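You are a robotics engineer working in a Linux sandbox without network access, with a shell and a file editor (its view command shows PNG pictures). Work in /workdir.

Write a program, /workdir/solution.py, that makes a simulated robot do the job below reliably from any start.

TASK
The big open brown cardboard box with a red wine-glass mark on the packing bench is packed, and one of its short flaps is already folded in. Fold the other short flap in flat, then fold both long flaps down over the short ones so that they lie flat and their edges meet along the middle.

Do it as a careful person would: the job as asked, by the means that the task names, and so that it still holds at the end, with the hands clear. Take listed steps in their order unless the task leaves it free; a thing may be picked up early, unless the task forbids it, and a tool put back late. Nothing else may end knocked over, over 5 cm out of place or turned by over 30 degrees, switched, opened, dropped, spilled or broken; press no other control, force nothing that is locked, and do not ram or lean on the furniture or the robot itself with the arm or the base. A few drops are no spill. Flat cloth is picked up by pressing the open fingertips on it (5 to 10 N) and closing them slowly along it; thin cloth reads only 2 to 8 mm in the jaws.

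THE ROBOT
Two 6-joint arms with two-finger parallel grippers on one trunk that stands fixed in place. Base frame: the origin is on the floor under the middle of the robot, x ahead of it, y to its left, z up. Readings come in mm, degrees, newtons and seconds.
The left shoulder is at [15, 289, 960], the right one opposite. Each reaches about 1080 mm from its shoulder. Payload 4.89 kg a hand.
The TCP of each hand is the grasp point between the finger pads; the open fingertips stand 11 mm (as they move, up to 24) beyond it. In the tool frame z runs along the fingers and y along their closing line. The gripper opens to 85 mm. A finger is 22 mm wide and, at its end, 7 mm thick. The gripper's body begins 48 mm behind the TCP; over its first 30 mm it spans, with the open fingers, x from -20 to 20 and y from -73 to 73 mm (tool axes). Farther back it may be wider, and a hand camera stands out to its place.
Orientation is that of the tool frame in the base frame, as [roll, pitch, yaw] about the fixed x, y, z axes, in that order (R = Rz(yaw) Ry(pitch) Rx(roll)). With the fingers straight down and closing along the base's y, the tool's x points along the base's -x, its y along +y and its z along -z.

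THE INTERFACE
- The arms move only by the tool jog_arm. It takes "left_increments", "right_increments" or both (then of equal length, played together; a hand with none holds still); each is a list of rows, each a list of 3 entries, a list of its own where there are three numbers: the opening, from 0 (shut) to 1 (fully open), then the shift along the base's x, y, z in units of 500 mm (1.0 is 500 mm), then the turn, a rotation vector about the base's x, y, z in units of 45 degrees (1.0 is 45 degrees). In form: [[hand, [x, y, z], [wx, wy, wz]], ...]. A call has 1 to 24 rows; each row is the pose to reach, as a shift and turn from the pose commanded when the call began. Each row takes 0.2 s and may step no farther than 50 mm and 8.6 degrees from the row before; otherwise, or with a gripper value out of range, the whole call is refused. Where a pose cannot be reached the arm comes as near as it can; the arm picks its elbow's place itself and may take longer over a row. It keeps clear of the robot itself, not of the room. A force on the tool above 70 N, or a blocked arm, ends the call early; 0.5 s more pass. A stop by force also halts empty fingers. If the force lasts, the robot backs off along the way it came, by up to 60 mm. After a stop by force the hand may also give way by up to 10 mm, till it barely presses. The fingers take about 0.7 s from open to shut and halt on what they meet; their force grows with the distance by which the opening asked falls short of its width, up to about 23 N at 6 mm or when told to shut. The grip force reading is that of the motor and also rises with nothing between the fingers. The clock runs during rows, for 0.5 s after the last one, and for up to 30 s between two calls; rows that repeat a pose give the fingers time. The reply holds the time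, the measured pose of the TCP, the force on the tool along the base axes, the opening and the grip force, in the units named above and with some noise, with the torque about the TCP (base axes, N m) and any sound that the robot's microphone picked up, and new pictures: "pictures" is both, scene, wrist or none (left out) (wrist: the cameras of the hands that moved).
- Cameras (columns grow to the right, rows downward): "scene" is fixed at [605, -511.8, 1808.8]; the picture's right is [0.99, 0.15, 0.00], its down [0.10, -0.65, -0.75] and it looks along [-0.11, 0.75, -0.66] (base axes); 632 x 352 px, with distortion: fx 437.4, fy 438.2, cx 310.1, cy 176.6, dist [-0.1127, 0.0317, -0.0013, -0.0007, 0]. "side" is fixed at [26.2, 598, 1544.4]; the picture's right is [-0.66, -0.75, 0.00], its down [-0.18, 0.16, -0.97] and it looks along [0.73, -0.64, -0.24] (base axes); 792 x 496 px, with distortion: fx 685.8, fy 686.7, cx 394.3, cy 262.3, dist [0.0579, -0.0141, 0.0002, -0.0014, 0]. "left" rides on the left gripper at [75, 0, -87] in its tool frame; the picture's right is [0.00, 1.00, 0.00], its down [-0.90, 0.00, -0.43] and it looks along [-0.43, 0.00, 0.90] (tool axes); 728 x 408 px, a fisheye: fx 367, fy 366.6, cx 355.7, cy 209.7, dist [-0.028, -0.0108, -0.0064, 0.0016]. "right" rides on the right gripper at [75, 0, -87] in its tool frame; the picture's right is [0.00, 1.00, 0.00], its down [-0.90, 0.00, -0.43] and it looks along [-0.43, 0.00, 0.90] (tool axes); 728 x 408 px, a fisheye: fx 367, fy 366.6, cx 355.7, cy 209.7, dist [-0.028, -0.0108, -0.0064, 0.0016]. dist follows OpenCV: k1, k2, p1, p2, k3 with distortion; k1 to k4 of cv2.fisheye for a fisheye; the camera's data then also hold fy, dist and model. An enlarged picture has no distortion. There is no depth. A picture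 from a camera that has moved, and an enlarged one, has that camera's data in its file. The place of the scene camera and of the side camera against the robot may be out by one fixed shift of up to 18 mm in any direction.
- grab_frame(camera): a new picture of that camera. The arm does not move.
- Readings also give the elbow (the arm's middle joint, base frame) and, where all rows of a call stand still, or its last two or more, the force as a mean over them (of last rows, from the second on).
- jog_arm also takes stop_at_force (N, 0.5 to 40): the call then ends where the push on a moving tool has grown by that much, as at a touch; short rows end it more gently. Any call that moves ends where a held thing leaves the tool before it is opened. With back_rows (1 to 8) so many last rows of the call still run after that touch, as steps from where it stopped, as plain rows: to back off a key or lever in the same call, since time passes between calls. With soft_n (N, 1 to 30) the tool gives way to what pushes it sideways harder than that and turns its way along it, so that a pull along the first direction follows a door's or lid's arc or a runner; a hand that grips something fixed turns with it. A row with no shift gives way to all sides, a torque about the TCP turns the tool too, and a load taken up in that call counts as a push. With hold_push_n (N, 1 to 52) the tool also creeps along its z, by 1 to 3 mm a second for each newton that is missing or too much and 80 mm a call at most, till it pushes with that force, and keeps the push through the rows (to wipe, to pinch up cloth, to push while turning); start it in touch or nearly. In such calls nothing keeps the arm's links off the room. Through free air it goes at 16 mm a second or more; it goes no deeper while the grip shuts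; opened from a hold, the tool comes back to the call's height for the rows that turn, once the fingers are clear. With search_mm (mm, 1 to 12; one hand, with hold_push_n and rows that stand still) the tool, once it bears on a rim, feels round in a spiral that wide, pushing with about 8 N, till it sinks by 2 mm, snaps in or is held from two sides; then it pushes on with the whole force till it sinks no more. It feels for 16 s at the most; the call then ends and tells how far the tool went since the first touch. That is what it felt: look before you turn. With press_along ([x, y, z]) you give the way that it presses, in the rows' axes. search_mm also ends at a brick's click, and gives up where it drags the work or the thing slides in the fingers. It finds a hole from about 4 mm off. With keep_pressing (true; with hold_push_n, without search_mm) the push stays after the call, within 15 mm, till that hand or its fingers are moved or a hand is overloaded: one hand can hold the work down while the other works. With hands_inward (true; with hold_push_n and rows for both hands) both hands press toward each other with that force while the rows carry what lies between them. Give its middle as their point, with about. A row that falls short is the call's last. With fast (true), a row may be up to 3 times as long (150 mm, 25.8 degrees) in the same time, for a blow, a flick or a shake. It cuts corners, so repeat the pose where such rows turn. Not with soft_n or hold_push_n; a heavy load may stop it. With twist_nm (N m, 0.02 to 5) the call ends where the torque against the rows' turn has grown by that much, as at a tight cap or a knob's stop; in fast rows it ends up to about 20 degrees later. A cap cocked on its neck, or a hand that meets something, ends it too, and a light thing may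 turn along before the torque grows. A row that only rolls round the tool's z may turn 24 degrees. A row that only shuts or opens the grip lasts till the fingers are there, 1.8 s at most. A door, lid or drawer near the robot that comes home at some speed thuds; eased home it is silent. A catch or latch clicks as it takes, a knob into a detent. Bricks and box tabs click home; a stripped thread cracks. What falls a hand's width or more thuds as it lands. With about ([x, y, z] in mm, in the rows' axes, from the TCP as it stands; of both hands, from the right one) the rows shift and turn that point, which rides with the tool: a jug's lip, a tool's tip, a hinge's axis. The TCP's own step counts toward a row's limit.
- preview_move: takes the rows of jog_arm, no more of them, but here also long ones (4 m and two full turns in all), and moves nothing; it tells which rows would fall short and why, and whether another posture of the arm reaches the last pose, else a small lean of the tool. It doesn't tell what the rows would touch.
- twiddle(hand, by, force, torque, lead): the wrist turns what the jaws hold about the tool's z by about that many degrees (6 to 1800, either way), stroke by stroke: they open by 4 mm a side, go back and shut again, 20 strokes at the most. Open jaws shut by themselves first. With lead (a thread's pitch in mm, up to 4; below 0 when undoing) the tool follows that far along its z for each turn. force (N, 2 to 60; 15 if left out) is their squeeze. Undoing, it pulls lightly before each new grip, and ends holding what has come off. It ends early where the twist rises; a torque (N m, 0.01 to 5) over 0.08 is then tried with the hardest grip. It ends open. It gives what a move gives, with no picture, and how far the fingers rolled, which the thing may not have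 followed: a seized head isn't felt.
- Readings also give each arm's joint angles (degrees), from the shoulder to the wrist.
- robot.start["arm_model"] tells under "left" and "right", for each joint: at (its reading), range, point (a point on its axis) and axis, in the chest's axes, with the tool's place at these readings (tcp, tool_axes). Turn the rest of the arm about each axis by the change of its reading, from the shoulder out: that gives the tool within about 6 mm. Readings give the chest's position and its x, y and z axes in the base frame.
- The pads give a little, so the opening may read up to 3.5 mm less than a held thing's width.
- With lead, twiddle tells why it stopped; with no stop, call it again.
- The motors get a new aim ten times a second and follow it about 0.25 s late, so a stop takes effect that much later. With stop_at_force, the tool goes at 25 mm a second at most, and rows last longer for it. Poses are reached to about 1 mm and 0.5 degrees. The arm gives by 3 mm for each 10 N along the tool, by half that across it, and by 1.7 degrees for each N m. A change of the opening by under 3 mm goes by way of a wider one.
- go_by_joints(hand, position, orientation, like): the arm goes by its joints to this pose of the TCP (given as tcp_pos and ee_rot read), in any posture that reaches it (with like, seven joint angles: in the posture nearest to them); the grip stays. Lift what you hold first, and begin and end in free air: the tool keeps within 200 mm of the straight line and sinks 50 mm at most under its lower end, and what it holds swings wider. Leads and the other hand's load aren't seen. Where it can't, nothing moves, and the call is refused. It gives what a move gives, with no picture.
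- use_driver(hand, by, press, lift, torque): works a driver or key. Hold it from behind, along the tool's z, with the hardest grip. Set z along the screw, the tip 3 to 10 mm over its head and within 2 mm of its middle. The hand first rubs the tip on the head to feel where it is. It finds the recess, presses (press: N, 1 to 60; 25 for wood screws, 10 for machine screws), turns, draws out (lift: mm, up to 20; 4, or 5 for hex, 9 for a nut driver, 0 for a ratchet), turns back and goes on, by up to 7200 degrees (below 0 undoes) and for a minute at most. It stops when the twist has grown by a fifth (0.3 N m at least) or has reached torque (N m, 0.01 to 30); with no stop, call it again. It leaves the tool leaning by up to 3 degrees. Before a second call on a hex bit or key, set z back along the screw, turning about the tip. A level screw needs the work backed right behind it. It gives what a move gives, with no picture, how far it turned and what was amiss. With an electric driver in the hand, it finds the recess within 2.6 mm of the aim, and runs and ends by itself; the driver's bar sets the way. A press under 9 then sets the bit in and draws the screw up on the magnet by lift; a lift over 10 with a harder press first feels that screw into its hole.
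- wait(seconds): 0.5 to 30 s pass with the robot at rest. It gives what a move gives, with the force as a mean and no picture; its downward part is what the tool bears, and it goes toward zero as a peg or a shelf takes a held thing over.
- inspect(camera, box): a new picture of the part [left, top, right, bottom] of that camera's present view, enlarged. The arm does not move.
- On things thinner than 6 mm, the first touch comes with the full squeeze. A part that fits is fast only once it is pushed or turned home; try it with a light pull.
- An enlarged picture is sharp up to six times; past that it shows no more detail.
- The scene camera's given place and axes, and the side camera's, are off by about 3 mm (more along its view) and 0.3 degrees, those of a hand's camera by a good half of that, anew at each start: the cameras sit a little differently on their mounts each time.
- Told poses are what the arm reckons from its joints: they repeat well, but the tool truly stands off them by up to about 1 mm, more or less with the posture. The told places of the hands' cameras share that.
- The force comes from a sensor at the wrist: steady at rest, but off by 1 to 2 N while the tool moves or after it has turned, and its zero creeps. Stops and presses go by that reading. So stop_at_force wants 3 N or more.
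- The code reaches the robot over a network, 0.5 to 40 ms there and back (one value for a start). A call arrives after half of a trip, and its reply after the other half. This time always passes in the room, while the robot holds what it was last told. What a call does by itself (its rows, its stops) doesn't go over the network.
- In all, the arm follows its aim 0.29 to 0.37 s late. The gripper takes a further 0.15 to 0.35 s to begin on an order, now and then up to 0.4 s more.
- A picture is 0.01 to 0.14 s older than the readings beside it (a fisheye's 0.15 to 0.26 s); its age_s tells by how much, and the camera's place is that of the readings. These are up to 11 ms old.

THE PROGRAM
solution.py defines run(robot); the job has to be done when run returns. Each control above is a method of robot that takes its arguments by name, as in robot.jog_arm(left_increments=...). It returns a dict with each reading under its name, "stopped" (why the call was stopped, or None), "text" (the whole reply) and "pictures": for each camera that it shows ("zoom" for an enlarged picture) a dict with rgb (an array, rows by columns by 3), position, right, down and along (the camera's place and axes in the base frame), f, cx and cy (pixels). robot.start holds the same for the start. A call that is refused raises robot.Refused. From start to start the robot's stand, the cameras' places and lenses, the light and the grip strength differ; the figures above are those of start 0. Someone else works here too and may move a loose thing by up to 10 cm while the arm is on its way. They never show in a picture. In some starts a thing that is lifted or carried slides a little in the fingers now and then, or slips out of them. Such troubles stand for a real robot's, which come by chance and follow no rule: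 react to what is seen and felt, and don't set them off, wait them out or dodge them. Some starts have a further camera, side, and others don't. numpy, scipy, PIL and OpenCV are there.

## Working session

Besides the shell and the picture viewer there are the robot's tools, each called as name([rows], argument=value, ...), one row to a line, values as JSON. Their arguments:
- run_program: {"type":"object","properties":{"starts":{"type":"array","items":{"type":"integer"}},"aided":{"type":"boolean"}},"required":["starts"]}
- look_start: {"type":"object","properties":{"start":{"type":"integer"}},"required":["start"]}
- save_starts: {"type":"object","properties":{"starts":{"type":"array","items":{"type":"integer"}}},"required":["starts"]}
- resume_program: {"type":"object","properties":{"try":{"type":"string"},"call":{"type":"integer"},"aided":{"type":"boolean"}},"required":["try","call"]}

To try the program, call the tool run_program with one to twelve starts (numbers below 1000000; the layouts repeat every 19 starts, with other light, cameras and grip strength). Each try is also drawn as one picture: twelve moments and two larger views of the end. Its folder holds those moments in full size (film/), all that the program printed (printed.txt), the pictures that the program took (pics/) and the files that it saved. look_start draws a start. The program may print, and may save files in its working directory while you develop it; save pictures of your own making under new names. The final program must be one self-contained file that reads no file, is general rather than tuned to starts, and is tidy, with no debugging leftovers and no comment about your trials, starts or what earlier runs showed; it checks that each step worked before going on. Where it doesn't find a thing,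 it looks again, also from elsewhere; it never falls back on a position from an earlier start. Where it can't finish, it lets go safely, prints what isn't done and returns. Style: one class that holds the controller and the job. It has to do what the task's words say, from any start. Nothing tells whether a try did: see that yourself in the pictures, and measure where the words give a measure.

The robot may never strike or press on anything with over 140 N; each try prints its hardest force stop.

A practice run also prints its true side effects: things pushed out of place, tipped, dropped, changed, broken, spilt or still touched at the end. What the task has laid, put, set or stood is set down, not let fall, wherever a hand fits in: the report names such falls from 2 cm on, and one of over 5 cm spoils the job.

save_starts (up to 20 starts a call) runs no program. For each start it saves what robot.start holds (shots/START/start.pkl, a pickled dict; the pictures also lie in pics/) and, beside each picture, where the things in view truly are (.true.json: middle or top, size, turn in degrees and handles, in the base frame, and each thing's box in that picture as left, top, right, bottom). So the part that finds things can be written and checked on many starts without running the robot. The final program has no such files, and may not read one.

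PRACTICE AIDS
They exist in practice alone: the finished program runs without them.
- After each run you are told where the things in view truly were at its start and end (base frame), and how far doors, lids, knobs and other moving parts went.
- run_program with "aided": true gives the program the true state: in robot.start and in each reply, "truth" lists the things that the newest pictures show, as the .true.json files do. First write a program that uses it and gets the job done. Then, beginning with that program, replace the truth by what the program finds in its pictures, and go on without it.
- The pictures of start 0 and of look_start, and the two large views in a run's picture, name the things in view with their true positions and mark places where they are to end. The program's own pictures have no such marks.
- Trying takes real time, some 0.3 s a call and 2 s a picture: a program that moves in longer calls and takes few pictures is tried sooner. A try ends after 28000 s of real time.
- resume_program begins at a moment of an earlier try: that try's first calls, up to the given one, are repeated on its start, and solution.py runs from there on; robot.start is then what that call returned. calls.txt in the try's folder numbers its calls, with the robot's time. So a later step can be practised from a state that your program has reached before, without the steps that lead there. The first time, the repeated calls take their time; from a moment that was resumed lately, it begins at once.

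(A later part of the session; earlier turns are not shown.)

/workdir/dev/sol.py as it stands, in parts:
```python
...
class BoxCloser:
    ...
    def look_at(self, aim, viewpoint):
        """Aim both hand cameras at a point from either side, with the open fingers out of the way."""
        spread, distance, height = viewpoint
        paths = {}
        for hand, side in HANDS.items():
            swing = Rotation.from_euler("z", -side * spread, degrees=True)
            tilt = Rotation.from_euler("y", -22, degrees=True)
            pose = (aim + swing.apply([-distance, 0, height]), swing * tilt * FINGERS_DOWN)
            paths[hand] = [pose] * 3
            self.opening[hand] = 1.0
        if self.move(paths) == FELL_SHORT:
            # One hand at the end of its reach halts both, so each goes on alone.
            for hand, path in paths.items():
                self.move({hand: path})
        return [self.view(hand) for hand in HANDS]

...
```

resume_program(try="006_start22", call=6)

```text
start 22: the program ran to its end; ended at 121 s after 44 calls; force stops 0; side effects: spare carton was pushed out of place; picture: runs/012_start22/film.png
truly, at the start (base frame, mm): cardboard box right flap middle [507.0, 70.0, 1196.0], turned to 5.0 degrees (shut -90.0, open 60.0); cardboard box front flap middle [700.0, 214.0, 1200.0], turned to 6.0 degrees (shut -90.0, open 60.0); cardboard box back flap middle [700.0, -72.0, 1200.0], turned to 4.0 degrees (shut -90.0, open 60.0)
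truly, at the end (base frame, mm): cardboard box right flap middle [596.0, 145.0, 1127.0], turned to -90.0 degrees (shut -90.0, open 60.0); cardboard box front flap middle [724.0, 193.0, 1132.0], turned to -90.0 degrees (shut -90.0, open 60.0); cardboard box back flap middle [700.0, 57.0, 1132.0], turned to -90.0 degrees (shut -90.0, open 60.0)
truly, parts that move: cardboard box right flap turns from -90 (shut) to 60 (open) degrees: 5 at the start, -90 to 5 on the way, -90 at the end; cardboard box front flap turns from -90 (shut) to 60 (open) degrees: 6 at the start, -90 to 6.1 on the way, -90 at the end; cardboard box back flap turns from -90 (shut) to 60 (open) degrees: 4 at the start, -90 to 4.1 on the way, -90 at the end; cardboard box left flap turns from -90 (shut) to 60 (open) degrees: -90 at the start, -90 to -90 on the way, -90 at the end; first aid cabinet door turns from 0 (shut) to 105 (open) degrees: 0 at the start, 0 to 0 on the way, 0 at the end
Pushed the near short flap: felt flat; seen 1 degrees from flat.
Pushed the left long flap: felt flat; seen 2 degrees from flat.
Pushed the right long flap: felt flat; seen 2 degrees from flat.
Done: both long flaps lie flat over the short ones, and the hands are clear.
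```

```bash
cd /workdir; sed -i 's/"""Aim both hand cameras at a point from either side, with the open fingers out of the way."""/"""Aim both hand cameras at a point from either side, the fingers opened out of the way."""/' dev/sol.py; cp dev/sol.py solution.py; awk 'length>100' solution.py; python3 -c "import solution"; rm -rf __pycache__; md5sum solution.py
```

```text
e6e03a1a3b79a43171b40ed78dfdff93  solution.py
```

run_program(starts=[1001,2345,31877,40412,55555,60606,123456,234567,345679,456790,777001,987654])

```text
start 1001: the program ran to its end; ended at 108 s after 44 calls; force stops 0; side effects: none; picture: runs/013_start1001/film.png
truly, at the start (base frame, mm): cardboard box right flap middle [507.0, 20.0, 1196.0], turned to 5.0 degrees (shut -90.0, open 60.0); cardboard box front flap middle [700.0, 164.0, 1200.0], turned to 6.0 degrees (shut -90.0, open 60.0); cardboard box back flap middle [700.0, -122.0, 1200.0], turned to 4.0 degrees (shut -90.0, open 60.0)
truly, at the end (base frame, mm): cardboard box right flap middle [581.0, 20.0, 1127.0], turned to -90.0 degrees (shut -90.0, open 60.0); cardboard box front flap middle [700.0, 89.0, 1132.0], turned to -90.0 degrees (shut -90.0, open 60.0); cardboard box back flap middle [700.0, -49.0, 1132.0], turned to -90.0 degrees (shut -90.0, open 60.0)
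truly, parts that move: cardboard box right flap turns from -90 (shut) to 60 (open) degrees: 5 at the start, -90 to 5 on the way, -90 at the end; cardboard box front flap turns from -90 (shut) to 60 (open) degrees: 6 at the start, -90 to 6.1 on the way, -90 at the end; cardboard box back flap turns from -90 (shut) to 60 (open) degrees: 4 at the start, -90 to 4.1 on the way, -90 at the end; cardboard box left flap turns from -90 (shut) to 60 (open) degrees: -90 at the start, -90 to -90 on the way, -90 at the end; first aid cabinet door turns from 0 (shut) to 105 (open) degrees: 0 at the start, 0 to 0 on the way, 0 at the end
Pushed the near short flap: felt flat; seen 2 degrees from flat.
Pushed the left long flap: felt flat; seen 2 degrees from flat.
Pushed the right long flap: felt flat; seen 0 degrees from flat.
Done: both long flaps lie flat over the short ones, and the hands are clear.

start 2345: the program ran to its end; ended at 112 s after 45 calls; force stops 0; side effects: none; picture: runs/013_start2345/film.png
truly, at the start (base frame, mm): cardboard box right flap middle [507.0, 20.0, 1196.0], turned to 5.0 degrees (shut -90.0, open 60.0); cardboard box front flap middle [700.0, 164.0, 1200.0], turned to 6.0 degrees (shut -90.0, open 60.0); cardboard box back flap middle [700.0, -122.0, 1200.0], turned to 4.0 degrees (shut -90.0, open 60.0)
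truly, at the end (base frame, mm): cardboard box right flap middle [581.0, 20.0, 1127.0], turned to -90.0 degrees (shut -90.0, open 60.0); cardboard box front flap middle [700.0, 89.0, 1132.0], turned to -90.0 degrees (shut -90.0, open 60.0); cardboard box back flap middle [700.0, -49.0, 1132.0], turned to -90.0 degrees (shut -90.0, open 60.0)
truly, parts that move: cardboard box right flap turns from -90 (shut) to 60 (open) degrees: 5 at the start, -90 to 5 on the way, -90 at the end; cardboard box front flap turns from -90 (shut) to 60 (open) degrees: 6 at the start, -90 to 6.1 on the way, -90 at the end; cardboard box back flap turns from -90 (shut) to 60 (open) degrees: 4 at the start, -90 to 4.1 on the way, -90 at the end; cardboard box left flap turns from -90 (shut) to 60 (open) degrees: -90 at the start, -90 to -90 on the way, -90 at the end; first aid cabinet door turns from 0 (shut) to 105 (open) degrees: 0 at the start, 0 to 0 on the way, 0 at the end
Pushed the near short flap: felt flat; seen 1 degrees from flat.
Pushed the left long flap: felt flat; seen 1 degrees from flat.
Pushed the right long flap: felt flat; seen 1 degrees from flat.
Done: both long flaps lie flat over the short ones, and the hands are clear.

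start 31877: the program ran to its end; ended at 112 s after 45 calls; force stops 0; side effects: none; picture: runs/013_start31877/film.png
truly, at the start (base frame, mm): cardboard box right flap middle [507.0, -30.0, 1196.0], turned to 5.0 degrees (shut -90.0, open 60.0); cardboard box front flap middle [700.0, 114.0, 1200.0], turned to 6.0 degrees (shut -90.0, open 60.0); cardboard box back flap middle [700.0, -172.0, 1200.0], turned to 4.0 degrees (shut -90.0, open 60.0)
truly, at the end (base frame, mm): cardboard box right flap middle [581.0, -30.0, 1127.0], turned to -90.0 degrees (shut -90.0, open 60.0); cardboard box front flap middle [700.0, 39.0, 1132.0], turned to -90.0 degrees (shut -90.0, open 60.0); cardboard box back flap middle [700.0, -99.0, 1132.0], turned to -90.0 degrees (shut -90.0, open 60.0)
truly, parts that move: cardboard box right flap turns from -90 (shut) to 60 (open) degrees: 5 at the start, -90 to 5 on the way, -90 at the end; cardboard box front flap turns from -90 (shut) to 60 (open) degrees: 6 at the start, -90 to 6.1 on the way, -90 at the end; cardboard box back flap turns from -90 (shut) to 60 (open) degrees: 4 at the start, -90 to 4.1 on the way, -90 at the end; cardboard box left flap turns from -90 (shut) to 60 (open) degrees: -90 at the start, -90 to -90 on the way, -90 at the end; first aid cabinet door turns from 0 (shut) to 105 (open) degrees: 0 at the start, 0 to 0 on the way, 0 at the end
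Pushed the near short flap: felt flat; seen 2 degrees from flat.
Pushed the left long flap: felt flat; seen 1 degrees from flat.
Pushed the right long flap: felt flat; seen 0 degrees from flat.
Done: both long flaps lie flat over the short ones, and the hands are clear.

start 40412: the program ran to its end; ended at 112 s after 45 calls; force stops 0; side effects: none; picture: runs/013_start40412/film.png
truly, at the start (base frame, mm): cardboard box right flap middle [507.0, 20.0, 1196.0], turned to 5.0 degrees (shut -90.0, open 60.0); cardboard box front flap middle [700.0, 164.0, 1200.0], turned to 6.0 degrees (shut -90.0, open 60.0); cardboard box back flap middle [700.0, -122.0, 1200.0], turned to 4.0 degrees (shut -90.0, open 60.0)
truly, at the end (base frame, mm): cardboard box right flap middle [581.0, 20.0, 1127.0], turned to -90.0 degrees (shut -90.0, open 60.0); cardboard box front flap middle [700.0, 89.0, 1132.0], turned to -90.0 degrees (shut -90.0, open 60.0); cardboard box back flap middle [700.0, -49.0, 1132.0], turned to -90.0 degrees (shut -90.0, open 60.0)
truly, parts that move: cardboard box right flap turns from -90 (shut) to 60 (open) degrees: 5 at the start, -90 to 5 on the way, -90 at the end; cardboard box front flap turns from -90 (shut) to 60 (open) degrees: 6 at the start, -90 to 6.1 on the way, -90 at the end; cardboard box back flap turns from -90 (shut) to 60 (open) degrees: 4 at the start, -90 to 4.1 on the way, -90 at the end; cardboard box left flap turns from -90 (shut) to 60 (open) degrees: -90 at the start, -90 to -90 on the way, -90 at the end; first aid cabinet door turns from 0 (shut) to 105 (open) degrees: 0 at the start, 0 to 0 on the way, 0 at the end
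Pushed the near short flap: felt flat; seen 1 degrees from flat.
Pushed the left long flap: felt flat; seen 1 degrees from flat.
Pushed the right long flap: felt flat; seen 1 degrees from flat.
Done: both long flaps lie flat over the short ones, and the hands are clear.

start 55555: the program ran to its end; ended at 108 s after 44 calls; force stops 0; side effects: none; picture: runs/013_start55555/film.png
truly, at the start (base frame, mm): cardboard box right flap middle [507.0, 20.0, 1196.0], turned to 5.0 degrees (shut -90.0, open 60.0); cardboard box front flap middle [700.0, 164.0, 1200.0], turned to 6.0 degrees (shut -90.0, open 60.0); cardboard box back flap middle [700.0, -122.0, 1200.0], turned to 4.0 degrees (shut -90.0, open 60.0)
truly, at the end (base frame, mm): cardboard box right flap middle [581.0, 20.0, 1127.0], turned to -90.0 degrees (shut -90.0, open 60.0); cardboard box front flap middle [700.0, 89.0, 1132.0], turned to -90.0 degrees (shut -90.0, open 60.0); cardboard box back flap middle [700.0, -49.0, 1132.0], turned to -90.0 degrees (shut -90.0, open 60.0)
truly, parts that move: cardboard box right flap turns from -90 (shut) to 60 (open) degrees: 5 at the start, -90 to 5 on the way, -90 at the end; cardboard box front flap turns from -90 (shut) to 60 (open) degrees: 6 at the start, -90 to 6.1 on the way, -90 at the end; cardboard box back flap turns from -90 (shut) to 60 (open) degrees: 4 at the start, -90 to 4.1 on the way, -90 at the end; cardboard box left flap turns from -90 (shut) to 60 (open) degrees: -90 at the start, -90 to -90 on the way, -90 at the end; first aid cabinet door turns from 0 (shut) to 105 (open) degrees: 0 at the start, 0 to 0 on the way, 0 at the end
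Pushed the near short flap: felt flat; seen 2 degrees from flat.
Pushed the left long flap: felt flat; seen 2 degrees from flat.
Pushed the right long flap: felt flat; seen 0 degrees from flat.
Done: both long flaps lie flat over the short ones, and the hands are clear.

start 60606: the program ran to its end; ended at 103 s after 42 calls; force stops 0; side effects: none; picture: runs/013_start60606/film.png
truly, at the start (base frame, mm): cardboard box right flap middle [507.0, 20.0, 1196.0], turned to 5.0 degrees (shut -90.0, open 60.0); cardboard box front flap middle [700.0, 164.0, 1200.0], turned to 6.0 degrees (shut -90.0, open 60.0); cardboard box back flap middle [700.0, -122.0, 1200.0], turned to 4.0 degrees (shut -90.0, open 60.0)
truly, at the end (base frame, mm): cardboard box right flap middle [581.0, 20.0, 1127.0], turned to -90.0 degrees (shut -90.0, open 60.0); cardboard box front flap middle [700.0, 89.0, 1132.0], turned to -90.0 degrees (shut -90.0, open 60.0); cardboard box back flap middle [700.0, -49.0, 1132.0], turned to -90.0 degrees (shut -90.0, open 60.0)
truly, parts that move: cardboard box right flap turns from -90 (shut) to 60 (open) degrees: 5 at the start, -90 to 5 on the way, -90 at the end; cardboard box front flap turns from -90 (shut) to 60 (open) degrees: 6 at the start, -90 to 6.1 on the way, -90 at the end; cardboard box back flap turns from -90 (shut) to 60 (open) degrees: 4 at the start, -90 to 4.1 on the way, -90 at the end; cardboard box left flap turns from -90 (shut) to 60 (open) degrees: -90 at the start, -90 to -90 on the way, -90 at the end; first aid cabinet door turns from 0 (shut) to 105 (open) degrees: 0 at the start, 0 to 0 on the way, 0 at the end
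Pushed the near short flap: felt flat; seen 2 degrees from flat.
Pushed the left long flap: felt flat; seen 2 degrees from flat.
Pushed the right long flap: felt flat; seen 0 degrees from flat.
Done: both long flaps lie flat over the short ones, and the hands are clear.

start 123456: the program ran to its end; ended at 106 s after 44 calls; force stops 0; side effects: none; picture: runs/013_start123456/film.png
truly, at the start (base frame, mm): cardboard box right flap middle [507.0, 20.0, 1196.0], turned to 5.0 degrees (shut -90.0, open 60.0); cardboard box front flap middle [700.0, 164.0, 1200.0], turned to 6.0 degrees (shut -90.0, open 60.0); cardboard box back flap middle [700.0, -122.0, 1200.0], turned to 4.0 degrees (shut -90.0, open 60.0)
truly, at the end (base frame, mm): cardboard box right flap middle [581.0, 20.0, 1127.0], turned to -90.0 degrees (shut -90.0, open 60.0); cardboard box front flap middle [700.0, 89.0, 1132.0], turned to -90.0 degrees (shut -90.0, open 60.0); cardboard box back flap middle [700.0, -49.0, 1132.0], turned to -90.0 degrees (shut -90.0, open 60.0)
truly, parts that move: cardboard box right flap turns from -90 (shut) to 60 (open) degrees: 5 at the start, -90 to 5 on the way, -90 at the end; cardboard box front flap turns from -90 (shut) to 60 (open) degrees: 6 at the start, -90 to 6.1 on the way, -90 at the end; cardboard box back flap turns from -90 (shut) to 60 (open) degrees: 4 at the start, -90 to 4.1 on the way, -90 at the end; cardboard box left flap turns from -90 (shut) to 60 (open) degrees: -90 at the start, -90 to -90 on the way, -90 at the end; first aid cabinet door turns from 0 (shut) to 105 (open) degrees: 0 at the start, 0 to 0 on the way, 0 at the end
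Pushed the near short flap: felt flat; seen 1 degrees from flat.
Pushed the left long flap: felt flat; seen 2 degrees from flat.
Pushed the right long flap: felt flat; seen 0 degrees from flat.
Done: both long flaps lie flat over the short ones, and the hands are clear.

start 234567: the program ran to its end; ended at 113 s after 45 calls; force stops 0; side effects: none; picture: runs/013_start234567/film.png
truly, at the start (base frame, mm): cardboard box right flap middle [507.0, -30.0, 1196.0], turned to 5.0 degrees (shut -90.0, open 60.0); cardboard box front flap middle [700.0, 114.0, 1200.0], turned to 6.0 degrees (shut -90.0, open 60.0); cardboard box back flap middle [700.0, -171.0, 1200.0], turned to 4.0 degrees (shut -90.0, open 60.0)
truly, at the end (base frame, mm): cardboard box right flap middle [581.0, -30.0, 1127.0], turned to -90.0 degrees (shut -90.0, open 60.0); cardboard box front flap middle [700.0, 39.0, 1132.0], turned to -90.0 degrees (shut -90.0, open 60.0); cardboard box back flap middle [700.0, -99.0, 1132.0], turned to -90.0 degrees (shut -90.0, open 60.0)
truly, parts that move: cardboard box right flap turns from -90 (shut) to 60 (open) degrees: 5 at the start, -90 to 5 on the way, -90 at the end; cardboard box front flap turns from -90 (shut) to 60 (open) degrees: 6 at the start, -90 to 6.1 on the way, -90 at the end; cardboard box back flap turns from -90 (shut) to 60 (open) degrees: 4 at the start, -90 to 4.1 on the way, -90 at the end; cardboard box left flap turns from -90 (shut) to 60 (open) degrees: -90 at the start, -90 to -90 on the way, -90 at the end; first aid cabinet door turns from 0 (shut) to 105 (open) degrees: 0 at the start, 0 to 0 on the way, 0 at the end
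Pushed the near short flap: felt flat; seen 1 degrees from flat.
Pushed the left long flap: felt flat; seen 2 degrees from flat.
Pushed the right long flap: felt flat; seen 1 degrees from flat.
Done: both long flaps lie flat over the short ones, and the hands are clear.

start 345679: the program ran to its end; ended at 112 s after 45 calls; force stops 0; side effects: none; picture: runs/013_start345679/film.png
truly, at the start (base frame, mm): cardboard box right flap middle [507.0, -30.0, 1196.0], turned to 5.0 degrees (shut -90.0, open 60.0); cardboard box front flap middle [700.0, 114.0, 1200.0], turned to 6.0 degrees (shut -90.0, open 60.0); cardboard box back flap middle [700.0, -172.0, 1200.0], turned to 4.0 degrees (shut -90.0, open 60.0)
truly, at the end (base frame, mm): cardboard box right flap middle [581.0, -30.0, 1127.0], turned to -90.0 degrees (shut -90.0, open 60.0); cardboard box front flap middle [700.0, 39.0, 1132.0], turned to -90.0 degrees (shut -90.0, open 60.0); cardboard box back flap middle [700.0, -99.0, 1132.0], turned to -90.0 degrees (shut -90.0, open 60.0)
truly, parts that move: cardboard box right flap turns from -90 (shut) to 60 (open) degrees: 5 at the start, -90 to 5 on the way, -90 at the end; cardboard box front flap turns from -90 (shut) to 60 (open) degrees: 6 at the start, -90 to 6.1 on the way, -90 at the end; cardboard box back flap turns from -90 (shut) to 60 (open) degrees: 4 at the start, -90 to 4.1 on the way, -90 at the end; cardboard box left flap turns from -90 (shut) to 60 (open) degrees: -90 at the start, -90 to -90 on the way, -90 at the end; first aid cabinet door turns from 0 (shut) to 105 (open) degrees: 0 at the start, 0 to 0 on the way, 0 at the end
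Pushed the near short flap: felt flat; seen 1 degrees from flat.
Pushed the left long flap: felt flat; seen 1 degrees from flat.
Pushed the right long flap: felt flat; seen 1 degrees from flat.
Done: both long flaps lie flat over the short ones, and the hands are clear.

start 456790: the program ran to its end; ended at 111 s after 45 calls; force stops 0; side effects: none; picture: runs/013_start456790/film.png
truly, at the start (base frame, mm): cardboard box right flap middle [507.0, 20.0, 1196.0], turned to 5.0 degrees (shut -90.0, open 60.0); cardboard box front flap middle [700.0, 164.0, 1200.0], turned to 6.0 degrees (shut -90.0, open 60.0); cardboard box back flap middle [700.0, -122.0, 1200.0], turned to 4.0 degrees (shut -90.0, open 60.0)
truly, at the end (base frame, mm): cardboard box right flap middle [581.0, 20.0, 1127.0], turned to -90.0 degrees (shut -90.0, open 60.0); cardboard box front flap middle [700.0, 89.0, 1132.0], turned to -90.0 degrees (shut -90.0, open 60.0); cardboard box back flap middle [700.0, -49.0, 1132.0], turned to -90.0 degrees (shut -90.0, open 60.0)
truly, parts that move: cardboard box right flap turns from -90 (shut) to 60 (open) degrees: 5 at the start, -90 to 5 on the way, -90 at the end; cardboard box front flap turns from -90 (shut) to 60 (open) degrees: 6 at the start, -90 to 6.1 on the way, -90 at the end; cardboard box back flap turns from -90 (shut) to 60 (open) degrees: 4 at the start, -90 to 4.1 on the way, -90 at the end; cardboard box left flap turns from -90 (shut) to 60 (open) degrees: -90 at the start, -90 to -90 on the way, -90 at the end; first aid cabinet door turns from 0 (shut) to 105 (open) degrees: 0 at the start, 0 to 0 on the way, 0 at the end
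Pushed the near short flap: felt flat; seen 1 degrees from flat.
Pushed the left long flap: felt flat; seen 2 degrees from flat.
Pushed the right long flap: felt flat; seen 2 degrees from flat.
Done: both long flaps lie flat over the short ones, and the hands are clear.

start 777001: the program ran to its end; ended at 110 s after 45 calls; force stops 0; side effects: none; picture: runs/013_start777001/film.png
truly, at the start (base frame, mm): cardboard box right flap middle [507.0, 20.0, 1196.0], turned to 5.0 degrees (shut -90.0, open 60.0); cardboard box front flap middle [700.0, 164.0, 1200.0], turned to 6.0 degrees (shut -90.0, open 60.0); cardboard box back flap middle [700.0, -122.0, 1200.0], turned to 4.0 degrees (shut -90.0, open 60.0)
truly, at the end (base frame, mm): cardboard box right flap middle [581.0, 20.0, 1127.0], turned to -90.0 degrees (shut -90.0, open 60.0); cardboard box front flap middle [700.0, 89.0, 1132.0], turned to -90.0 degrees (shut -90.0, open 60.0); cardboard box back flap middle [700.0, -49.0, 1132.0], turned to -90.0 degrees (shut -90.0, open 60.0)
truly, parts that move: cardboard box right flap turns from -90 (shut) to 60 (open) degrees: 5 at the start, -90 to 5 on the way, -90 at the end; cardboard box front flap turns from -90 (shut) to 60 (open) degrees: 6 at the start, -90 to 6.1 on the way, -90 at the end; cardboard box back flap turns from -90 (shut) to 60 (open) degrees: 4 at the start, -90 to 4.1 on the way, -90 at the end; cardboard box left flap turns from -90 (shut) to 60 (open) degrees: -90 at the start, -90 to -90 on the way, -90 at the end; first aid cabinet door turns from 0 (shut) to 105 (open) degrees: 0 at the start, 0 to 0 on the way, 0 at the end
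Pushed the near short flap: felt flat; seen 1 degrees from flat.
Pushed the left long flap: felt flat; seen 2 degrees from flat.
Pushed the right long flap: felt flat; seen 0 degrees from flat.
Done: both long flaps lie flat over the short ones, and the hands are clear.

start 987654: the program ran to its end; ended at 108 s after 45 calls; force stops 0; side effects: none; picture: runs/013_start987654/film.png
truly, at the start (base frame, mm): cardboard box right flap middle [507.0, 20.0, 1196.0], turned to 5.0 degrees (shut -90.0, open 60.0); cardboard box front flap middle [700.0, 164.0, 1200.0], turned to 6.0 degrees (shut -90.0, open 60.0); cardboard box back flap middle [700.0, -121.0, 1200.0], turned to 4.0 degrees (shut -90.0, open 60.0)
truly, at the end (base frame, mm): cardboard box right flap middle [581.0, 20.0, 1127.0], turned to -90.0 degrees (shut -90.0, open 60.0); cardboard box front flap middle [700.0, 89.0, 1132.0], turned to -90.0 degrees (shut -90.0, open 60.0); cardboard box back flap middle [700.0, -49.0, 1132.0], turned to -90.0 degrees (shut -90.0, open 60.0)
truly, parts that move: cardboard box right flap turns from -90 (shut) to 60 (open) degrees: 5 at the start, -90 to 5 on the way, -90 at the end; cardboard box front flap turns from -90 (shut) to 60 (open) degrees: 6 at the start, -90 to 6.1 on the way, -90 at the end; cardboard box back flap turns from -90 (shut) to 60 (open) degrees: 4 at the start, -90 to 4.1 on the way, -90 at the end; cardboard box left flap turns from -90 (shut) to 60 (open) degrees: -90 at the start, -90 to -90 on the way, -90 at the end; first aid cabinet door turns from 0 (shut) to 105 (open) degrees: 0 at the start, 0 to 0 on the way, 0 at the end
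Pushed the near short flap: felt flat; seen 1 degrees from flat.
Pushed the left long flap: felt flat; seen 1 degrees from flat.
Pushed the right long flap: felt flat; seen 1 degrees from flat.
Done: both long flaps lie flat over the short ones, and the hands are clear.
```

```bash
cd /workdir; python3 - <<'E'
import glob,json,re
out={}
for d in glob.glob('shots/*'):
    for f in glob.glob(d+'/pics/*scene*.true.json'):
        t=json.load(open(f))
        s=json.dumps(t)
        m=re.search(r'right flap.*?\[([^\]]*)\]',s)
        out[int(d.split('/')[-1])]=m.group(1) if m else None
for k in sorted(out): print(k,k%19,out[k])
E
```

```text
0 0 507.0, 70.0, 1196.0
1 1 507.0, -30.0, 1196.0
2 2 507.0, 20.0, 1196.0
3 3 507.0, 70.0, 1196.0
4 4 507.0, -30.0, 1196.0
5 5 507.0, 20.0, 1196.0
6 6 507.0, 70.0, 1196.0
7 7 507.0, -30.0, 1196.0
8 8 507.0, 20.0, 1196.0
9 9 507.0, 70.0, 1196.0
10 10 507.0, -30.0, 1196.0
11 11 507.0, 20.0, 1196.0
12 12 507.0, -30.0, 1196.0
13 13 507.0, 20.0, 1196.0
14 14 507.0, -30.0, 1196.0
15 15 507.0, 20.0, 1196.0
16 16 507.0, 20.0, 1196.0
17 17 507.0, 20.0, 1196.0
18 18 507.0, 20.0, 1196.0
```

View /workdir/runs/013_start234567/film.png

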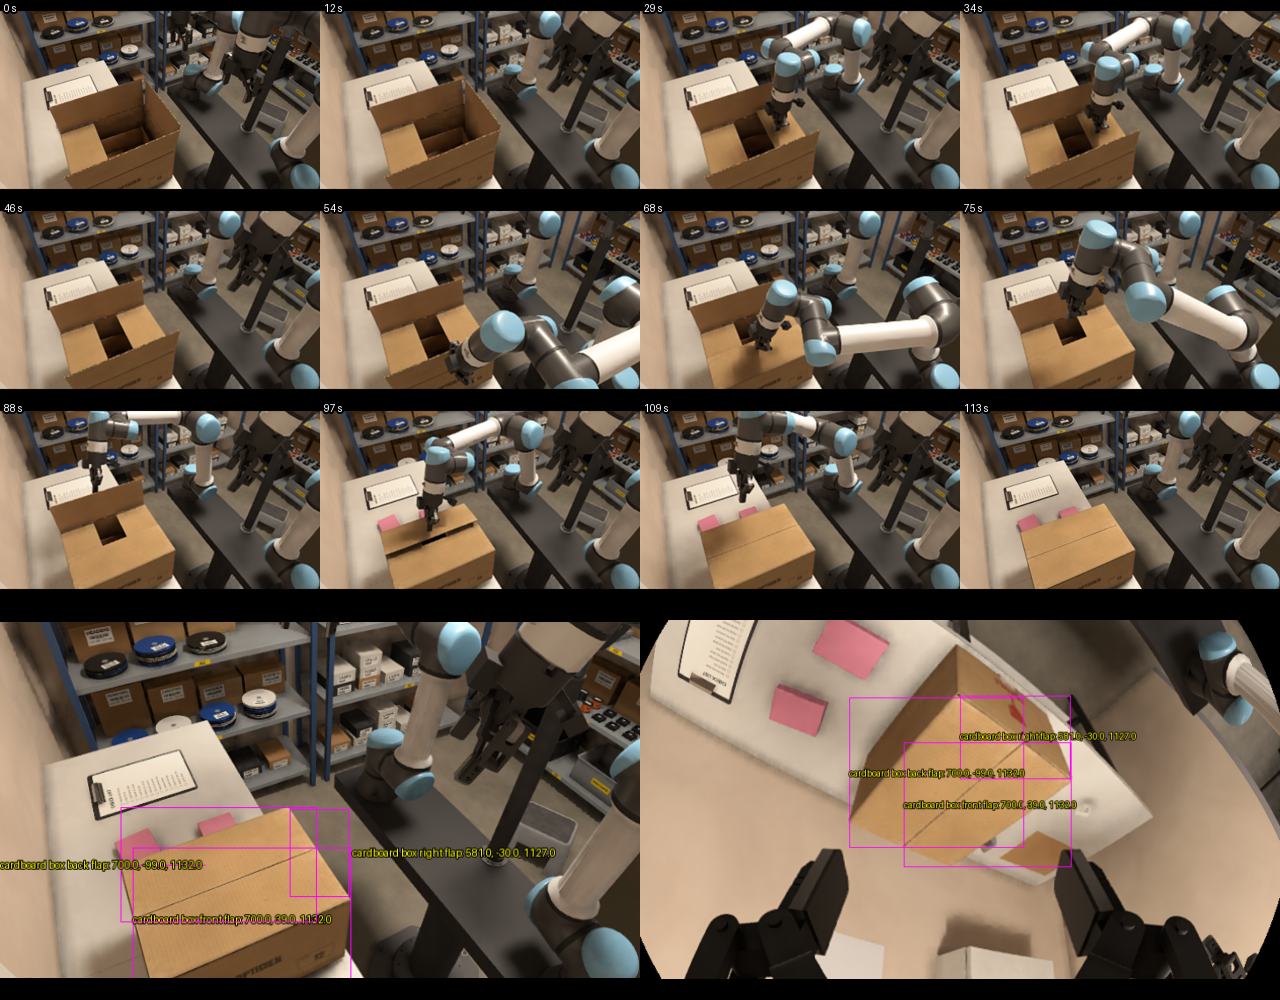

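run_program(starts=[19000,38001,57002,76003,95004,190005,380006,570007,760009,950010,209016,418017])

```text
start 19000: the program ran to its end; ended at 100 s after 42 calls; force stops 0; side effects: none; picture: runs/014_start19000/film.png
truly, at the start (base frame, mm): cardboard box right flap middle [507.0, 70.0, 1196.0], turned to 5.0 degrees (shut -90.0, open 60.0); cardboard box front flap middle [700.0, 214.0, 1200.0], turned to 6.0 degrees (shut -90.0, open 60.0); cardboard box back flap middle [700.0, -72.0, 1200.0], turned to 4.0 degrees (shut -90.0, open 60.0)
truly, at the end (base frame, mm): cardboard box right flap middle [582.0, 70.0, 1127.0], turned to -90.0 degrees (shut -90.0, open 60.0); cardboard box front flap middle [700.0, 139.0, 1132.0], turned to -90.0 degrees (shut -90.0, open 60.0); cardboard box back flap middle [700.0, 1.0, 1132.0], turned to -90.0 degrees (shut -90.0, open 60.0)
truly, parts that move: cardboard box right flap turns from -90 (shut) to 60 (open) degrees: 5 at the start, -90 to 5 on the way, -90 at the end; cardboard box front flap turns from -90 (shut) to 60 (open) degrees: 6 at the start, -90 to 6 on the way, -90 at the end; cardboard box back flap turns from -90 (shut) to 60 (open) degrees: 4 at the start, -90 to 4.1 on the way, -90 at the end; cardboard box left flap turns from -90 (shut) to 60 (open) degrees: -90 at the start, -90 to -90 on the way, -90 at the end; first aid cabinet door turns from 0 (shut) to 105 (open) degrees: 0 at the start, 0 to 0 on the way, 0 at the end
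Pushed the near short flap: felt flat; seen 2 degrees from flat.
Pushed the left long flap: felt flat; seen 2 degrees from flat.
Pushed the right long flap: felt flat; seen 0 degrees from flat.
Done: both long flaps lie flat over the short ones, and the hands are clear.

start 38001: the program ran to its end; ended at 104 s after 42 calls; force stops 0; side effects: none; picture: runs/014_start38001/film.png
truly, at the start (base frame, mm): cardboard box right flap middle [507.0, -30.0, 1196.0], turned to 5.0 degrees (shut -90.0, open 60.0); cardboard box front flap middle [700.0, 114.0, 1200.0], turned to 6.0 degrees (shut -90.0, open 60.0); cardboard box back flap middle [700.0, -172.0, 1200.0], turned to 4.0 degrees (shut -90.0, open 60.0)
truly, at the end (base frame, mm): cardboard box right flap middle [581.0, -30.0, 1127.0], turned to -90.0 degrees (shut -90.0, open 60.0); cardboard box front flap middle [700.0, 39.0, 1132.0], turned to -90.0 degrees (shut -90.0, open 60.0); cardboard box back flap middle [700.0, -99.0, 1132.0], turned to -90.0 degrees (shut -90.0, open 60.0)
truly, parts that move: cardboard box right flap turns from -90 (shut) to 60 (open) degrees: 5 at the start, -90 to 5 on the way, -90 at the end; cardboard box front flap turns from -90 (shut) to 60 (open) degrees: 6 at the start, -90 to 6.1 on the way, -90 at the end; cardboard box back flap turns from -90 (shut) to 60 (open) degrees: 4 at the start, -90 to 4.1 on the way, -90 at the end; cardboard box left flap turns from -90 (shut) to 60 (open) degrees: -90 at the start, -90 to -90 on the way, -90 at the end; first aid cabinet door turns from 0 (shut) to 105 (open) degrees: 0 at the start, 0 to 0 on the way, 0 at the end
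Pushed the near short flap: felt flat; seen 1 degrees from flat.
Pushed the left long flap: felt flat; seen 1 degrees from flat.
Pushed the right long flap: felt flat; seen 0 degrees from flat.
Done: both long flaps lie flat over the short ones, and the hands are clear.

start 57002: the program ran to its end; ended at 107 s after 45 calls; force stops 0; side effects: none; picture: runs/014_start57002/film.png
truly, at the start (base frame, mm): cardboard box right flap middle [507.0, 20.0, 1196.0], turned to 5.0 degrees (shut -90.0, open 60.0); cardboard box front flap middle [700.0, 164.0, 1200.0], turned to 6.0 degrees (shut -90.0, open 60.0); cardboard box back flap middle [700.0, -122.0, 1200.0], turned to 4.0 degrees (shut -90.0, open 60.0)
truly, at the end (base frame, mm): cardboard box right flap middle [581.0, 20.0, 1127.0], turned to -90.0 degrees (shut -90.0, open 60.0); cardboard box front flap middle [700.0, 89.0, 1132.0], turned to -90.0 degrees (shut -90.0, open 60.0); cardboard box back flap middle [700.0, -49.0, 1132.0], turned to -90.0 degrees (shut -90.0, open 60.0)
truly, parts that move: cardboard box right flap turns from -90 (shut) to 60 (open) degrees: 5 at the start, -90 to 5 on the way, -90 at the end; cardboard box front flap turns from -90 (shut) to 60 (open) degrees: 6 at the start, -90 to 6.1 on the way, -90 at the end; cardboard box back flap turns from -90 (shut) to 60 (open) degrees: 4 at the start, -90 to 4.1 on the way, -90 at the end; cardboard box left flap turns from -90 (shut) to 60 (open) degrees: -90 at the start, -90 to -90 on the way, -90 at the end; first aid cabinet door turns from 0 (shut) to 105 (open) degrees: 0 at the start, 0 to 0 on the way, 0 at the end
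Pushed the near short flap: felt flat; seen 1 degrees from flat.
Pushed the left long flap: felt flat; seen 1 degrees from flat.
Pushed the right long flap: felt flat; seen 0 degrees from flat.
Done: both long flaps lie flat over the short ones, and the hands are clear.

start 76003: the program ran to its end; ended at 105 s after 43 calls; force stops 0; side effects: none; picture: runs/014_start76003/film.png
truly, at the start (base frame, mm): cardboard box right flap middle [507.0, 70.0, 1196.0], turned to 5.0 degrees (shut -90.0, open 60.0); cardboard box front flap middle [700.0, 214.0, 1200.0], turned to 6.0 degrees (shut -90.0, open 60.0); cardboard box back flap middle [700.0, -72.0, 1200.0], turned to 4.0 degrees (shut -90.0, open 60.0)
truly, at the end (base frame, mm): cardboard box right flap middle [581.0, 70.0, 1127.0], turned to -90.0 degrees (shut -90.0, open 60.0); cardboard box front flap middle [700.0, 139.0, 1132.0], turned to -90.0 degrees (shut -90.0, open 60.0); cardboard box back flap middle [700.0, 1.0, 1132.0], turned to -90.0 degrees (shut -90.0, open 60.0)
truly, parts that move: cardboard box right flap turns from -90 (shut) to 60 (open) degrees: 5 at the start, -90 to 5 on the way, -90 at the end; cardboard box front flap turns from -90 (shut) to 60 (open) degrees: 6 at the start, -90 to 6.1 on the way, -90 at the end; cardboard box back flap turns from -90 (shut) to 60 (open) degrees: 4 at the start, -90 to 4.1 on the way, -90 at the end; cardboard box left flap turns from -90 (shut) to 60 (open) degrees: -90 at the start, -90 to -90 on the way, -90 at the end; first aid cabinet door turns from 0 (shut) to 105 (open) degrees: 0 at the start, 0 to 0 on the way, 0 at the end
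Pushed the near short flap: felt flat; seen 2 degrees from flat.
Pushed the left long flap: felt flat; seen 2 degrees from flat.
Pushed the right long flap: felt flat; seen 0 degrees from flat.
Done: both long flaps lie flat over the short ones, and the hands are clear.

start 95004: the program ran to its end; ended at 100 s after 42 calls; force stops 0; side effects: none; picture: runs/014_start95004/film.png
truly, at the start (base frame, mm): cardboard box right flap middle [507.0, -30.0, 1196.0], turned to 5.0 degrees (shut -90.0, open 60.0); cardboard box front flap middle [700.0, 114.0, 1200.0], turned to 6.0 degrees (shut -90.0, open 60.0); cardboard box back flap middle [700.0, -171.0, 1200.0], turned to 4.0 degrees (shut -90.0, open 60.0)
truly, at the end (base frame, mm): cardboard box right flap middle [581.0, -30.0, 1127.0], turned to -90.0 degrees (shut -90.0, open 60.0); cardboard box front flap middle [700.0, 39.0, 1132.0], turned to -90.0 degrees (shut -90.0, open 60.0); cardboard box back flap middle [700.0, -99.0, 1132.0], turned to -90.0 degrees (shut -90.0, open 60.0)
truly, parts that move: cardboard box right flap turns from -90 (shut) to 60 (open) degrees: 5 at the start, -90 to 5 on the way, -90 at the end; cardboard box front flap turns from -90 (shut) to 60 (open) degrees: 6 at the start, -90 to 6.1 on the way, -90 at the end; cardboard box back flap turns from -90 (shut) to 60 (open) degrees: 4 at the start, -90 to 4.1 on the way, -90 at the end; cardboard box left flap turns from -90 (shut) to 60 (open) degrees: -90 at the start, -90 to -90 on the way, -90 at the end; first aid cabinet door turns from 0 (shut) to 105 (open) degrees: 0 at the start, 0 to 0 on the way, 0 at the end
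Pushed the near short flap: felt flat; seen 2 degrees from flat.
Pushed the left long flap: felt flat; seen 2 degrees from flat.
Pushed the right long flap: felt flat; seen 0 degrees from flat.
Done: both long flaps lie flat over the short ones, and the hands are clear.

start 190005: the program ran to its end; ended at 107 s after 45 calls; force stops 0; side effects: none; picture: runs/014_start190005/film.png
truly, at the start (base frame, mm): cardboard box right flap middle [507.0, 20.0, 1196.0], turned to 5.0 degrees (shut -90.0, open 60.0); cardboard box front flap middle [700.0, 164.0, 1200.0], turned to 6.0 degrees (shut -90.0, open 60.0); cardboard box back flap middle [700.0, -122.0, 1200.0], turned to 4.0 degrees (shut -90.0, open 60.0)
truly, at the end (base frame, mm): cardboard box right flap middle [581.0, 20.0, 1127.0], turned to -90.0 degrees (shut -90.0, open 60.0); cardboard box front flap middle [700.0, 89.0, 1132.0], turned to -90.0 degrees (shut -90.0, open 60.0); cardboard box back flap middle [700.0, -49.0, 1132.0], turned to -90.0 degrees (shut -90.0, open 60.0)
truly, parts that move: cardboard box right flap turns from -90 (shut) to 60 (open) degrees: 5 at the start, -90 to 5 on the way, -90 at the end; cardboard box front flap turns from -90 (shut) to 60 (open) degrees: 6 at the start, -90 to 6.1 on the way, -90 at the end; cardboard box back flap turns from -90 (shut) to 60 (open) degrees: 4 at the start, -90 to 4.1 on the way, -90 at the end; cardboard box left flap turns from -90 (shut) to 60 (open) degrees: -90 at the start, -90 to -90 on the way, -90 at the end; first aid cabinet door turns from 0 (shut) to 105 (open) degrees: 0 at the start, 0 to 0 on the way, 0 at the end
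Pushed the near short flap: felt flat; seen 1 degrees from flat.
Pushed the left long flap: felt flat; seen 1 degrees from flat.
Pushed the right long flap: felt flat; seen 1 degrees from flat.
Done: both long flaps lie flat over the short ones, and the hands are clear.

start 380006: the program ran to its end; ended at 107 s after 44 calls; force stops 0; side effects: none; picture: runs/014_start380006/film.png
truly, at the start (base frame, mm): cardboard box right flap middle [507.0, 70.0, 1196.0], turned to 5.0 degrees (shut -90.0, open 60.0); cardboard box front flap middle [700.0, 214.0, 1200.0], turned to 6.0 degrees (shut -90.0, open 60.0); cardboard box back flap middle [700.0, -71.0, 1200.0], turned to 4.0 degrees (shut -90.0, open 60.0)
truly, at the end (base frame, mm): cardboard box right flap middle [581.0, 70.0, 1127.0], turned to -90.0 degrees (shut -90.0, open 60.0); cardboard box front flap middle [700.0, 139.0, 1132.0], turned to -90.0 degrees (shut -90.0, open 60.0); cardboard box back flap middle [700.0, 1.0, 1132.0], turned to -90.0 degrees (shut -90.0, open 60.0)
truly, parts that move: cardboard box right flap turns from -90 (shut) to 60 (open) degrees: 5 at the start, -90 to 5 on the way, -90 at the end; cardboard box front flap turns from -90 (shut) to 60 (open) degrees: 6 at the start, -90 to 6.1 on the way, -90 at the end; cardboard box back flap turns from -90 (shut) to 60 (open) degrees: 4 at the start, -90 to 4.1 on the way, -90 at the end; cardboard box left flap turns from -90 (shut) to 60 (open) degrees: -90 at the start, -90 to -90 on the way, -90 at the end; first aid cabinet door turns from 0 (shut) to 105 (open) degrees: 0 at the start, 0 to 0 on the way, 0 at the end
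Pushed the near short flap: felt flat; seen 2 degrees from flat.
Pushed the left long flap: felt flat; seen 1 degrees from flat.
Pushed the right long flap: felt flat; seen 0 degrees from flat.
Done: both long flaps lie flat over the short ones, and the hands are clear.

start 570007: the program ran to its end; ended at 112 s after 45 calls; force stops 0; side effects: none; picture: runs/014_start570007/film.png
truly, at the start (base frame, mm): cardboard box right flap middle [507.0, -30.0, 1196.0], turned to 5.0 degrees (shut -90.0, open 60.0); cardboard box front flap middle [700.0, 114.0, 1200.0], turned to 6.0 degrees (shut -90.0, open 60.0); cardboard box back flap middle [700.0, -171.0, 1200.0], turned to 4.0 degrees (shut -90.0, open 60.0)
truly, at the end (base frame, mm): cardboard box right flap middle [581.0, -30.0, 1127.0], turned to -90.0 degrees (shut -90.0, open 60.0); cardboard box front flap middle [700.0, 39.0, 1132.0], turned to -90.0 degrees (shut -90.0, open 60.0); cardboard box back flap middle [700.0, -99.0, 1132.0], turned to -90.0 degrees (shut -90.0, open 60.0)
truly, parts that move: cardboard box right flap turns from -90 (shut) to 60 (open) degrees: 5 at the start, -90 to 5 on the way, -90 at the end; cardboard box front flap turns from -90 (shut) to 60 (open) degrees: 6 at the start, -90 to 6.1 on the way, -90 at the end; cardboard box back flap turns from -90 (shut) to 60 (open) degrees: 4 at the start, -90 to 4.1 on the way, -90 at the end; cardboard box left flap turns from -90 (shut) to 60 (open) degrees: -90 at the start, -90 to -90 on the way, -90 at the end; first aid cabinet door turns from 0 (shut) to 105 (open) degrees: 0 at the start, 0 to 0 on the way, 0 at the end
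Pushed the near short flap: felt flat; seen 1 degrees from flat.
Pushed the left long flap: felt flat; seen 1 degrees from flat.
Pushed the right long flap: felt flat; seen 0 degrees from flat.
Done: both long flaps lie flat over the short ones, and the hands are clear.

start 760009: the program ran to its end; ended at 110 s after 45 calls; force stops 0; side effects: none; picture: runs/014_start760009/film.png
truly, at the start (base frame, mm): cardboard box right flap middle [507.0, 70.0, 1196.0], turned to 5.0 degrees (shut -90.0, open 60.0); cardboard box front flap middle [700.0, 214.0, 1200.0], turned to 6.0 degrees (shut -90.0, open 60.0); cardboard box back flap middle [700.0, -71.0, 1200.0], turned to 4.0 degrees (shut -90.0, open 60.0)
truly, at the end (base frame, mm): cardboard box right flap middle [581.0, 70.0, 1127.0], turned to -90.0 degrees (shut -90.0, open 60.0); cardboard box front flap middle [700.0, 139.0, 1132.0], turned to -90.0 degrees (shut -90.0, open 60.0); cardboard box back flap middle [700.0, 1.0, 1132.0], turned to -90.0 degrees (shut -90.0, open 60.0)
truly, parts that move: cardboard box right flap turns from -90 (shut) to 60 (open) degrees: 5 at the start, -90 to 5 on the way, -90 at the end; cardboard box front flap turns from -90 (shut) to 60 (open) degrees: 6 at the start, -90 to 6.1 on the way, -90 at the end; cardboard box back flap turns from -90 (shut) to 60 (open) degrees: 4 at the start, -90 to 4.1 on the way, -90 at the end; cardboard box left flap turns from -90 (shut) to 60 (open) degrees: -90 at the start, -90 to -90 on the way, -90 at the end; first aid cabinet door turns from 0 (shut) to 105 (open) degrees: 0 at the start, 0 to 0 on the way, 0 at the end
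Pushed the near short flap: felt flat; seen 1 degrees from flat.
Pushed the left long flap: felt flat; seen 2 degrees from flat.
Pushed the right long flap: felt flat; seen 0 degrees from flat.
Done: both long flaps lie flat over the short ones, and the hands are clear.

start 950010: the program ran to its end; ended at 107 s after 45 calls; force stops 0; side effects: none; picture: runs/014_start950010/film.png
truly, at the start (base frame, mm): cardboard box right flap middle [507.0, -30.0, 1196.0], turned to 5.0 degrees (shut -90.0, open 60.0); cardboard box front flap middle [700.0, 114.0, 1200.0], turned to 6.0 degrees (shut -90.0, open 60.0); cardboard box back flap middle [700.0, -172.0, 1200.0], turned to 4.0 degrees (shut -90.0, open 60.0)
truly, at the end (base frame, mm): cardboard box right flap middle [581.0, -30.0, 1127.0], turned to -90.0 degrees (shut -90.0, open 60.0); cardboard box front flap middle [700.0, 39.0, 1132.0], turned to -90.0 degrees (shut -90.0, open 60.0); cardboard box back flap middle [700.0, -99.0, 1132.0], turned to -90.0 degrees (shut -90.0, open 60.0)
truly, parts that move: cardboard box right flap turns from -90 (shut) to 60 (open) degrees: 5 at the start, -90 to 5 on the way, -90 at the end; cardboard box front flap turns from -90 (shut) to 60 (open) degrees: 6 at the start, -90 to 6.1 on the way, -90 at the end; cardboard box back flap turns from -90 (shut) to 60 (open) degrees: 4 at the start, -90 to 4.1 on the way, -90 at the end; cardboard box left flap turns from -90 (shut) to 60 (open) degrees: -90 at the start, -90 to -90 on the way, -90 at the end; first aid cabinet door turns from 0 (shut) to 105 (open) degrees: 0 at the start, 0 to 0 on the way, 0 at the end
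Pushed the near short flap: felt flat; seen 1 degrees from flat.
Pushed the left long flap: felt flat; seen 1 degrees from flat.
Pushed the right long flap: felt flat; seen 1 degrees from flat.
Done: both long flaps lie flat over the short ones, and the hands are clear.

start 209016: the program ran to its end; ended at 107 s after 45 calls; force stops 0; side effects: none; picture: runs/014_start209016/film.png
truly, at the start (base frame, mm): cardboard box right flap middle [507.0, 20.0, 1196.0], turned to 5.0 degrees (shut -90.0, open 60.0); cardboard box front flap middle [700.0, 164.0, 1200.0], turned to 6.0 degrees (shut -90.0, open 60.0); cardboard box back flap middle [700.0, -121.0, 1200.0], turned to 4.0 degrees (shut -90.0, open 60.0)
truly, at the end (base frame, mm): cardboard box right flap middle [581.0, 20.0, 1127.0], turned to -90.0 degrees (shut -90.0, open 60.0); cardboard box front flap middle [700.0, 89.0, 1132.0], turned to -90.0 degrees (shut -90.0, open 60.0); cardboard box back flap middle [700.0, -49.0, 1132.0], turned to -90.0 degrees (shut -90.0, open 60.0)
truly, parts that move: cardboard box right flap turns from -90 (shut) to 60 (open) degrees: 5 at the start, -90 to 5 on the way, -90 at the end; cardboard box front flap turns from -90 (shut) to 60 (open) degrees: 6 at the start, -90 to 6.1 on the way, -90 at the end; cardboard box back flap turns from -90 (shut) to 60 (open) degrees: 4 at the start, -90 to 4.1 on the way, -90 at the end; cardboard box left flap turns from -90 (shut) to 60 (open) degrees: -90 at the start, -90 to -90 on the way, -90 at the end; first aid cabinet door turns from 0 (shut) to 105 (open) degrees: 0 at the start, 0 to 0 on the way, 0 at the end
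Pushed the near short flap: felt flat; seen 1 degrees from flat.
Pushed the left long flap: felt flat; seen 2 degrees from flat.
Pushed the right long flap: felt flat; seen 1 degrees from flat.
Done: both long flaps lie flat over the short ones, and the hands are clear.

start 418017: the program ran to its end; ended at 104 s after 44 calls; force stops 0; side effects: none; picture: runs/014_start418017/film.png
truly, at the start (base frame, mm): cardboard box right flap middle [507.0, 20.0, 1196.0], turned to 5.0 degrees (shut -90.0, open 60.0); cardboard box front flap middle [700.0, 164.0, 1200.0], turned to 6.0 degrees (shut -90.0, open 60.0); cardboard box back flap middle [700.0, -122.0, 1200.0], turned to 4.0 degrees (shut -90.0, open 60.0)
truly, at the end (base frame, mm): cardboard box right flap middle [581.0, 20.0, 1127.0], turned to -90.0 degrees (shut -90.0, open 60.0); cardboard box front flap middle [700.0, 89.0, 1132.0], turned to -90.0 degrees (shut -90.0, open 60.0); cardboard box back flap middle [700.0, -49.0, 1132.0], turned to -90.0 degrees (shut -90.0, open 60.0)
truly, parts that move: cardboard box right flap turns from -90 (shut) to 60 (open) degrees: 5 at the start, -90 to 5 on the way, -90 at the end; cardboard box front flap turns from -90 (shut) to 60 (open) degrees: 6 at the start, -90 to 6.1 on the way, -90 at the end; cardboard box back flap turns from -90 (shut) to 60 (open) degrees: 4 at the start, -90 to 4.1 on the way, -90 at the end; cardboard box left flap turns from -90 (shut) to 60 (open) degrees: -90 at the start, -90 to -90 on the way, -90 at the end; first aid cabinet door turns from 0 (shut) to 105 (open) degrees: 0 at the start, 0 to 0 on the way, 0 at the end
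Pushed the near short flap: felt flat; seen 0 degrees from flat.
Pushed the left long flap: felt flat; seen 0 degrees from flat.
Pushed the right long flap: felt flat; seen 1 degrees from flat.
Done: both long flaps lie flat over the short ones, and the hands are clear.
```

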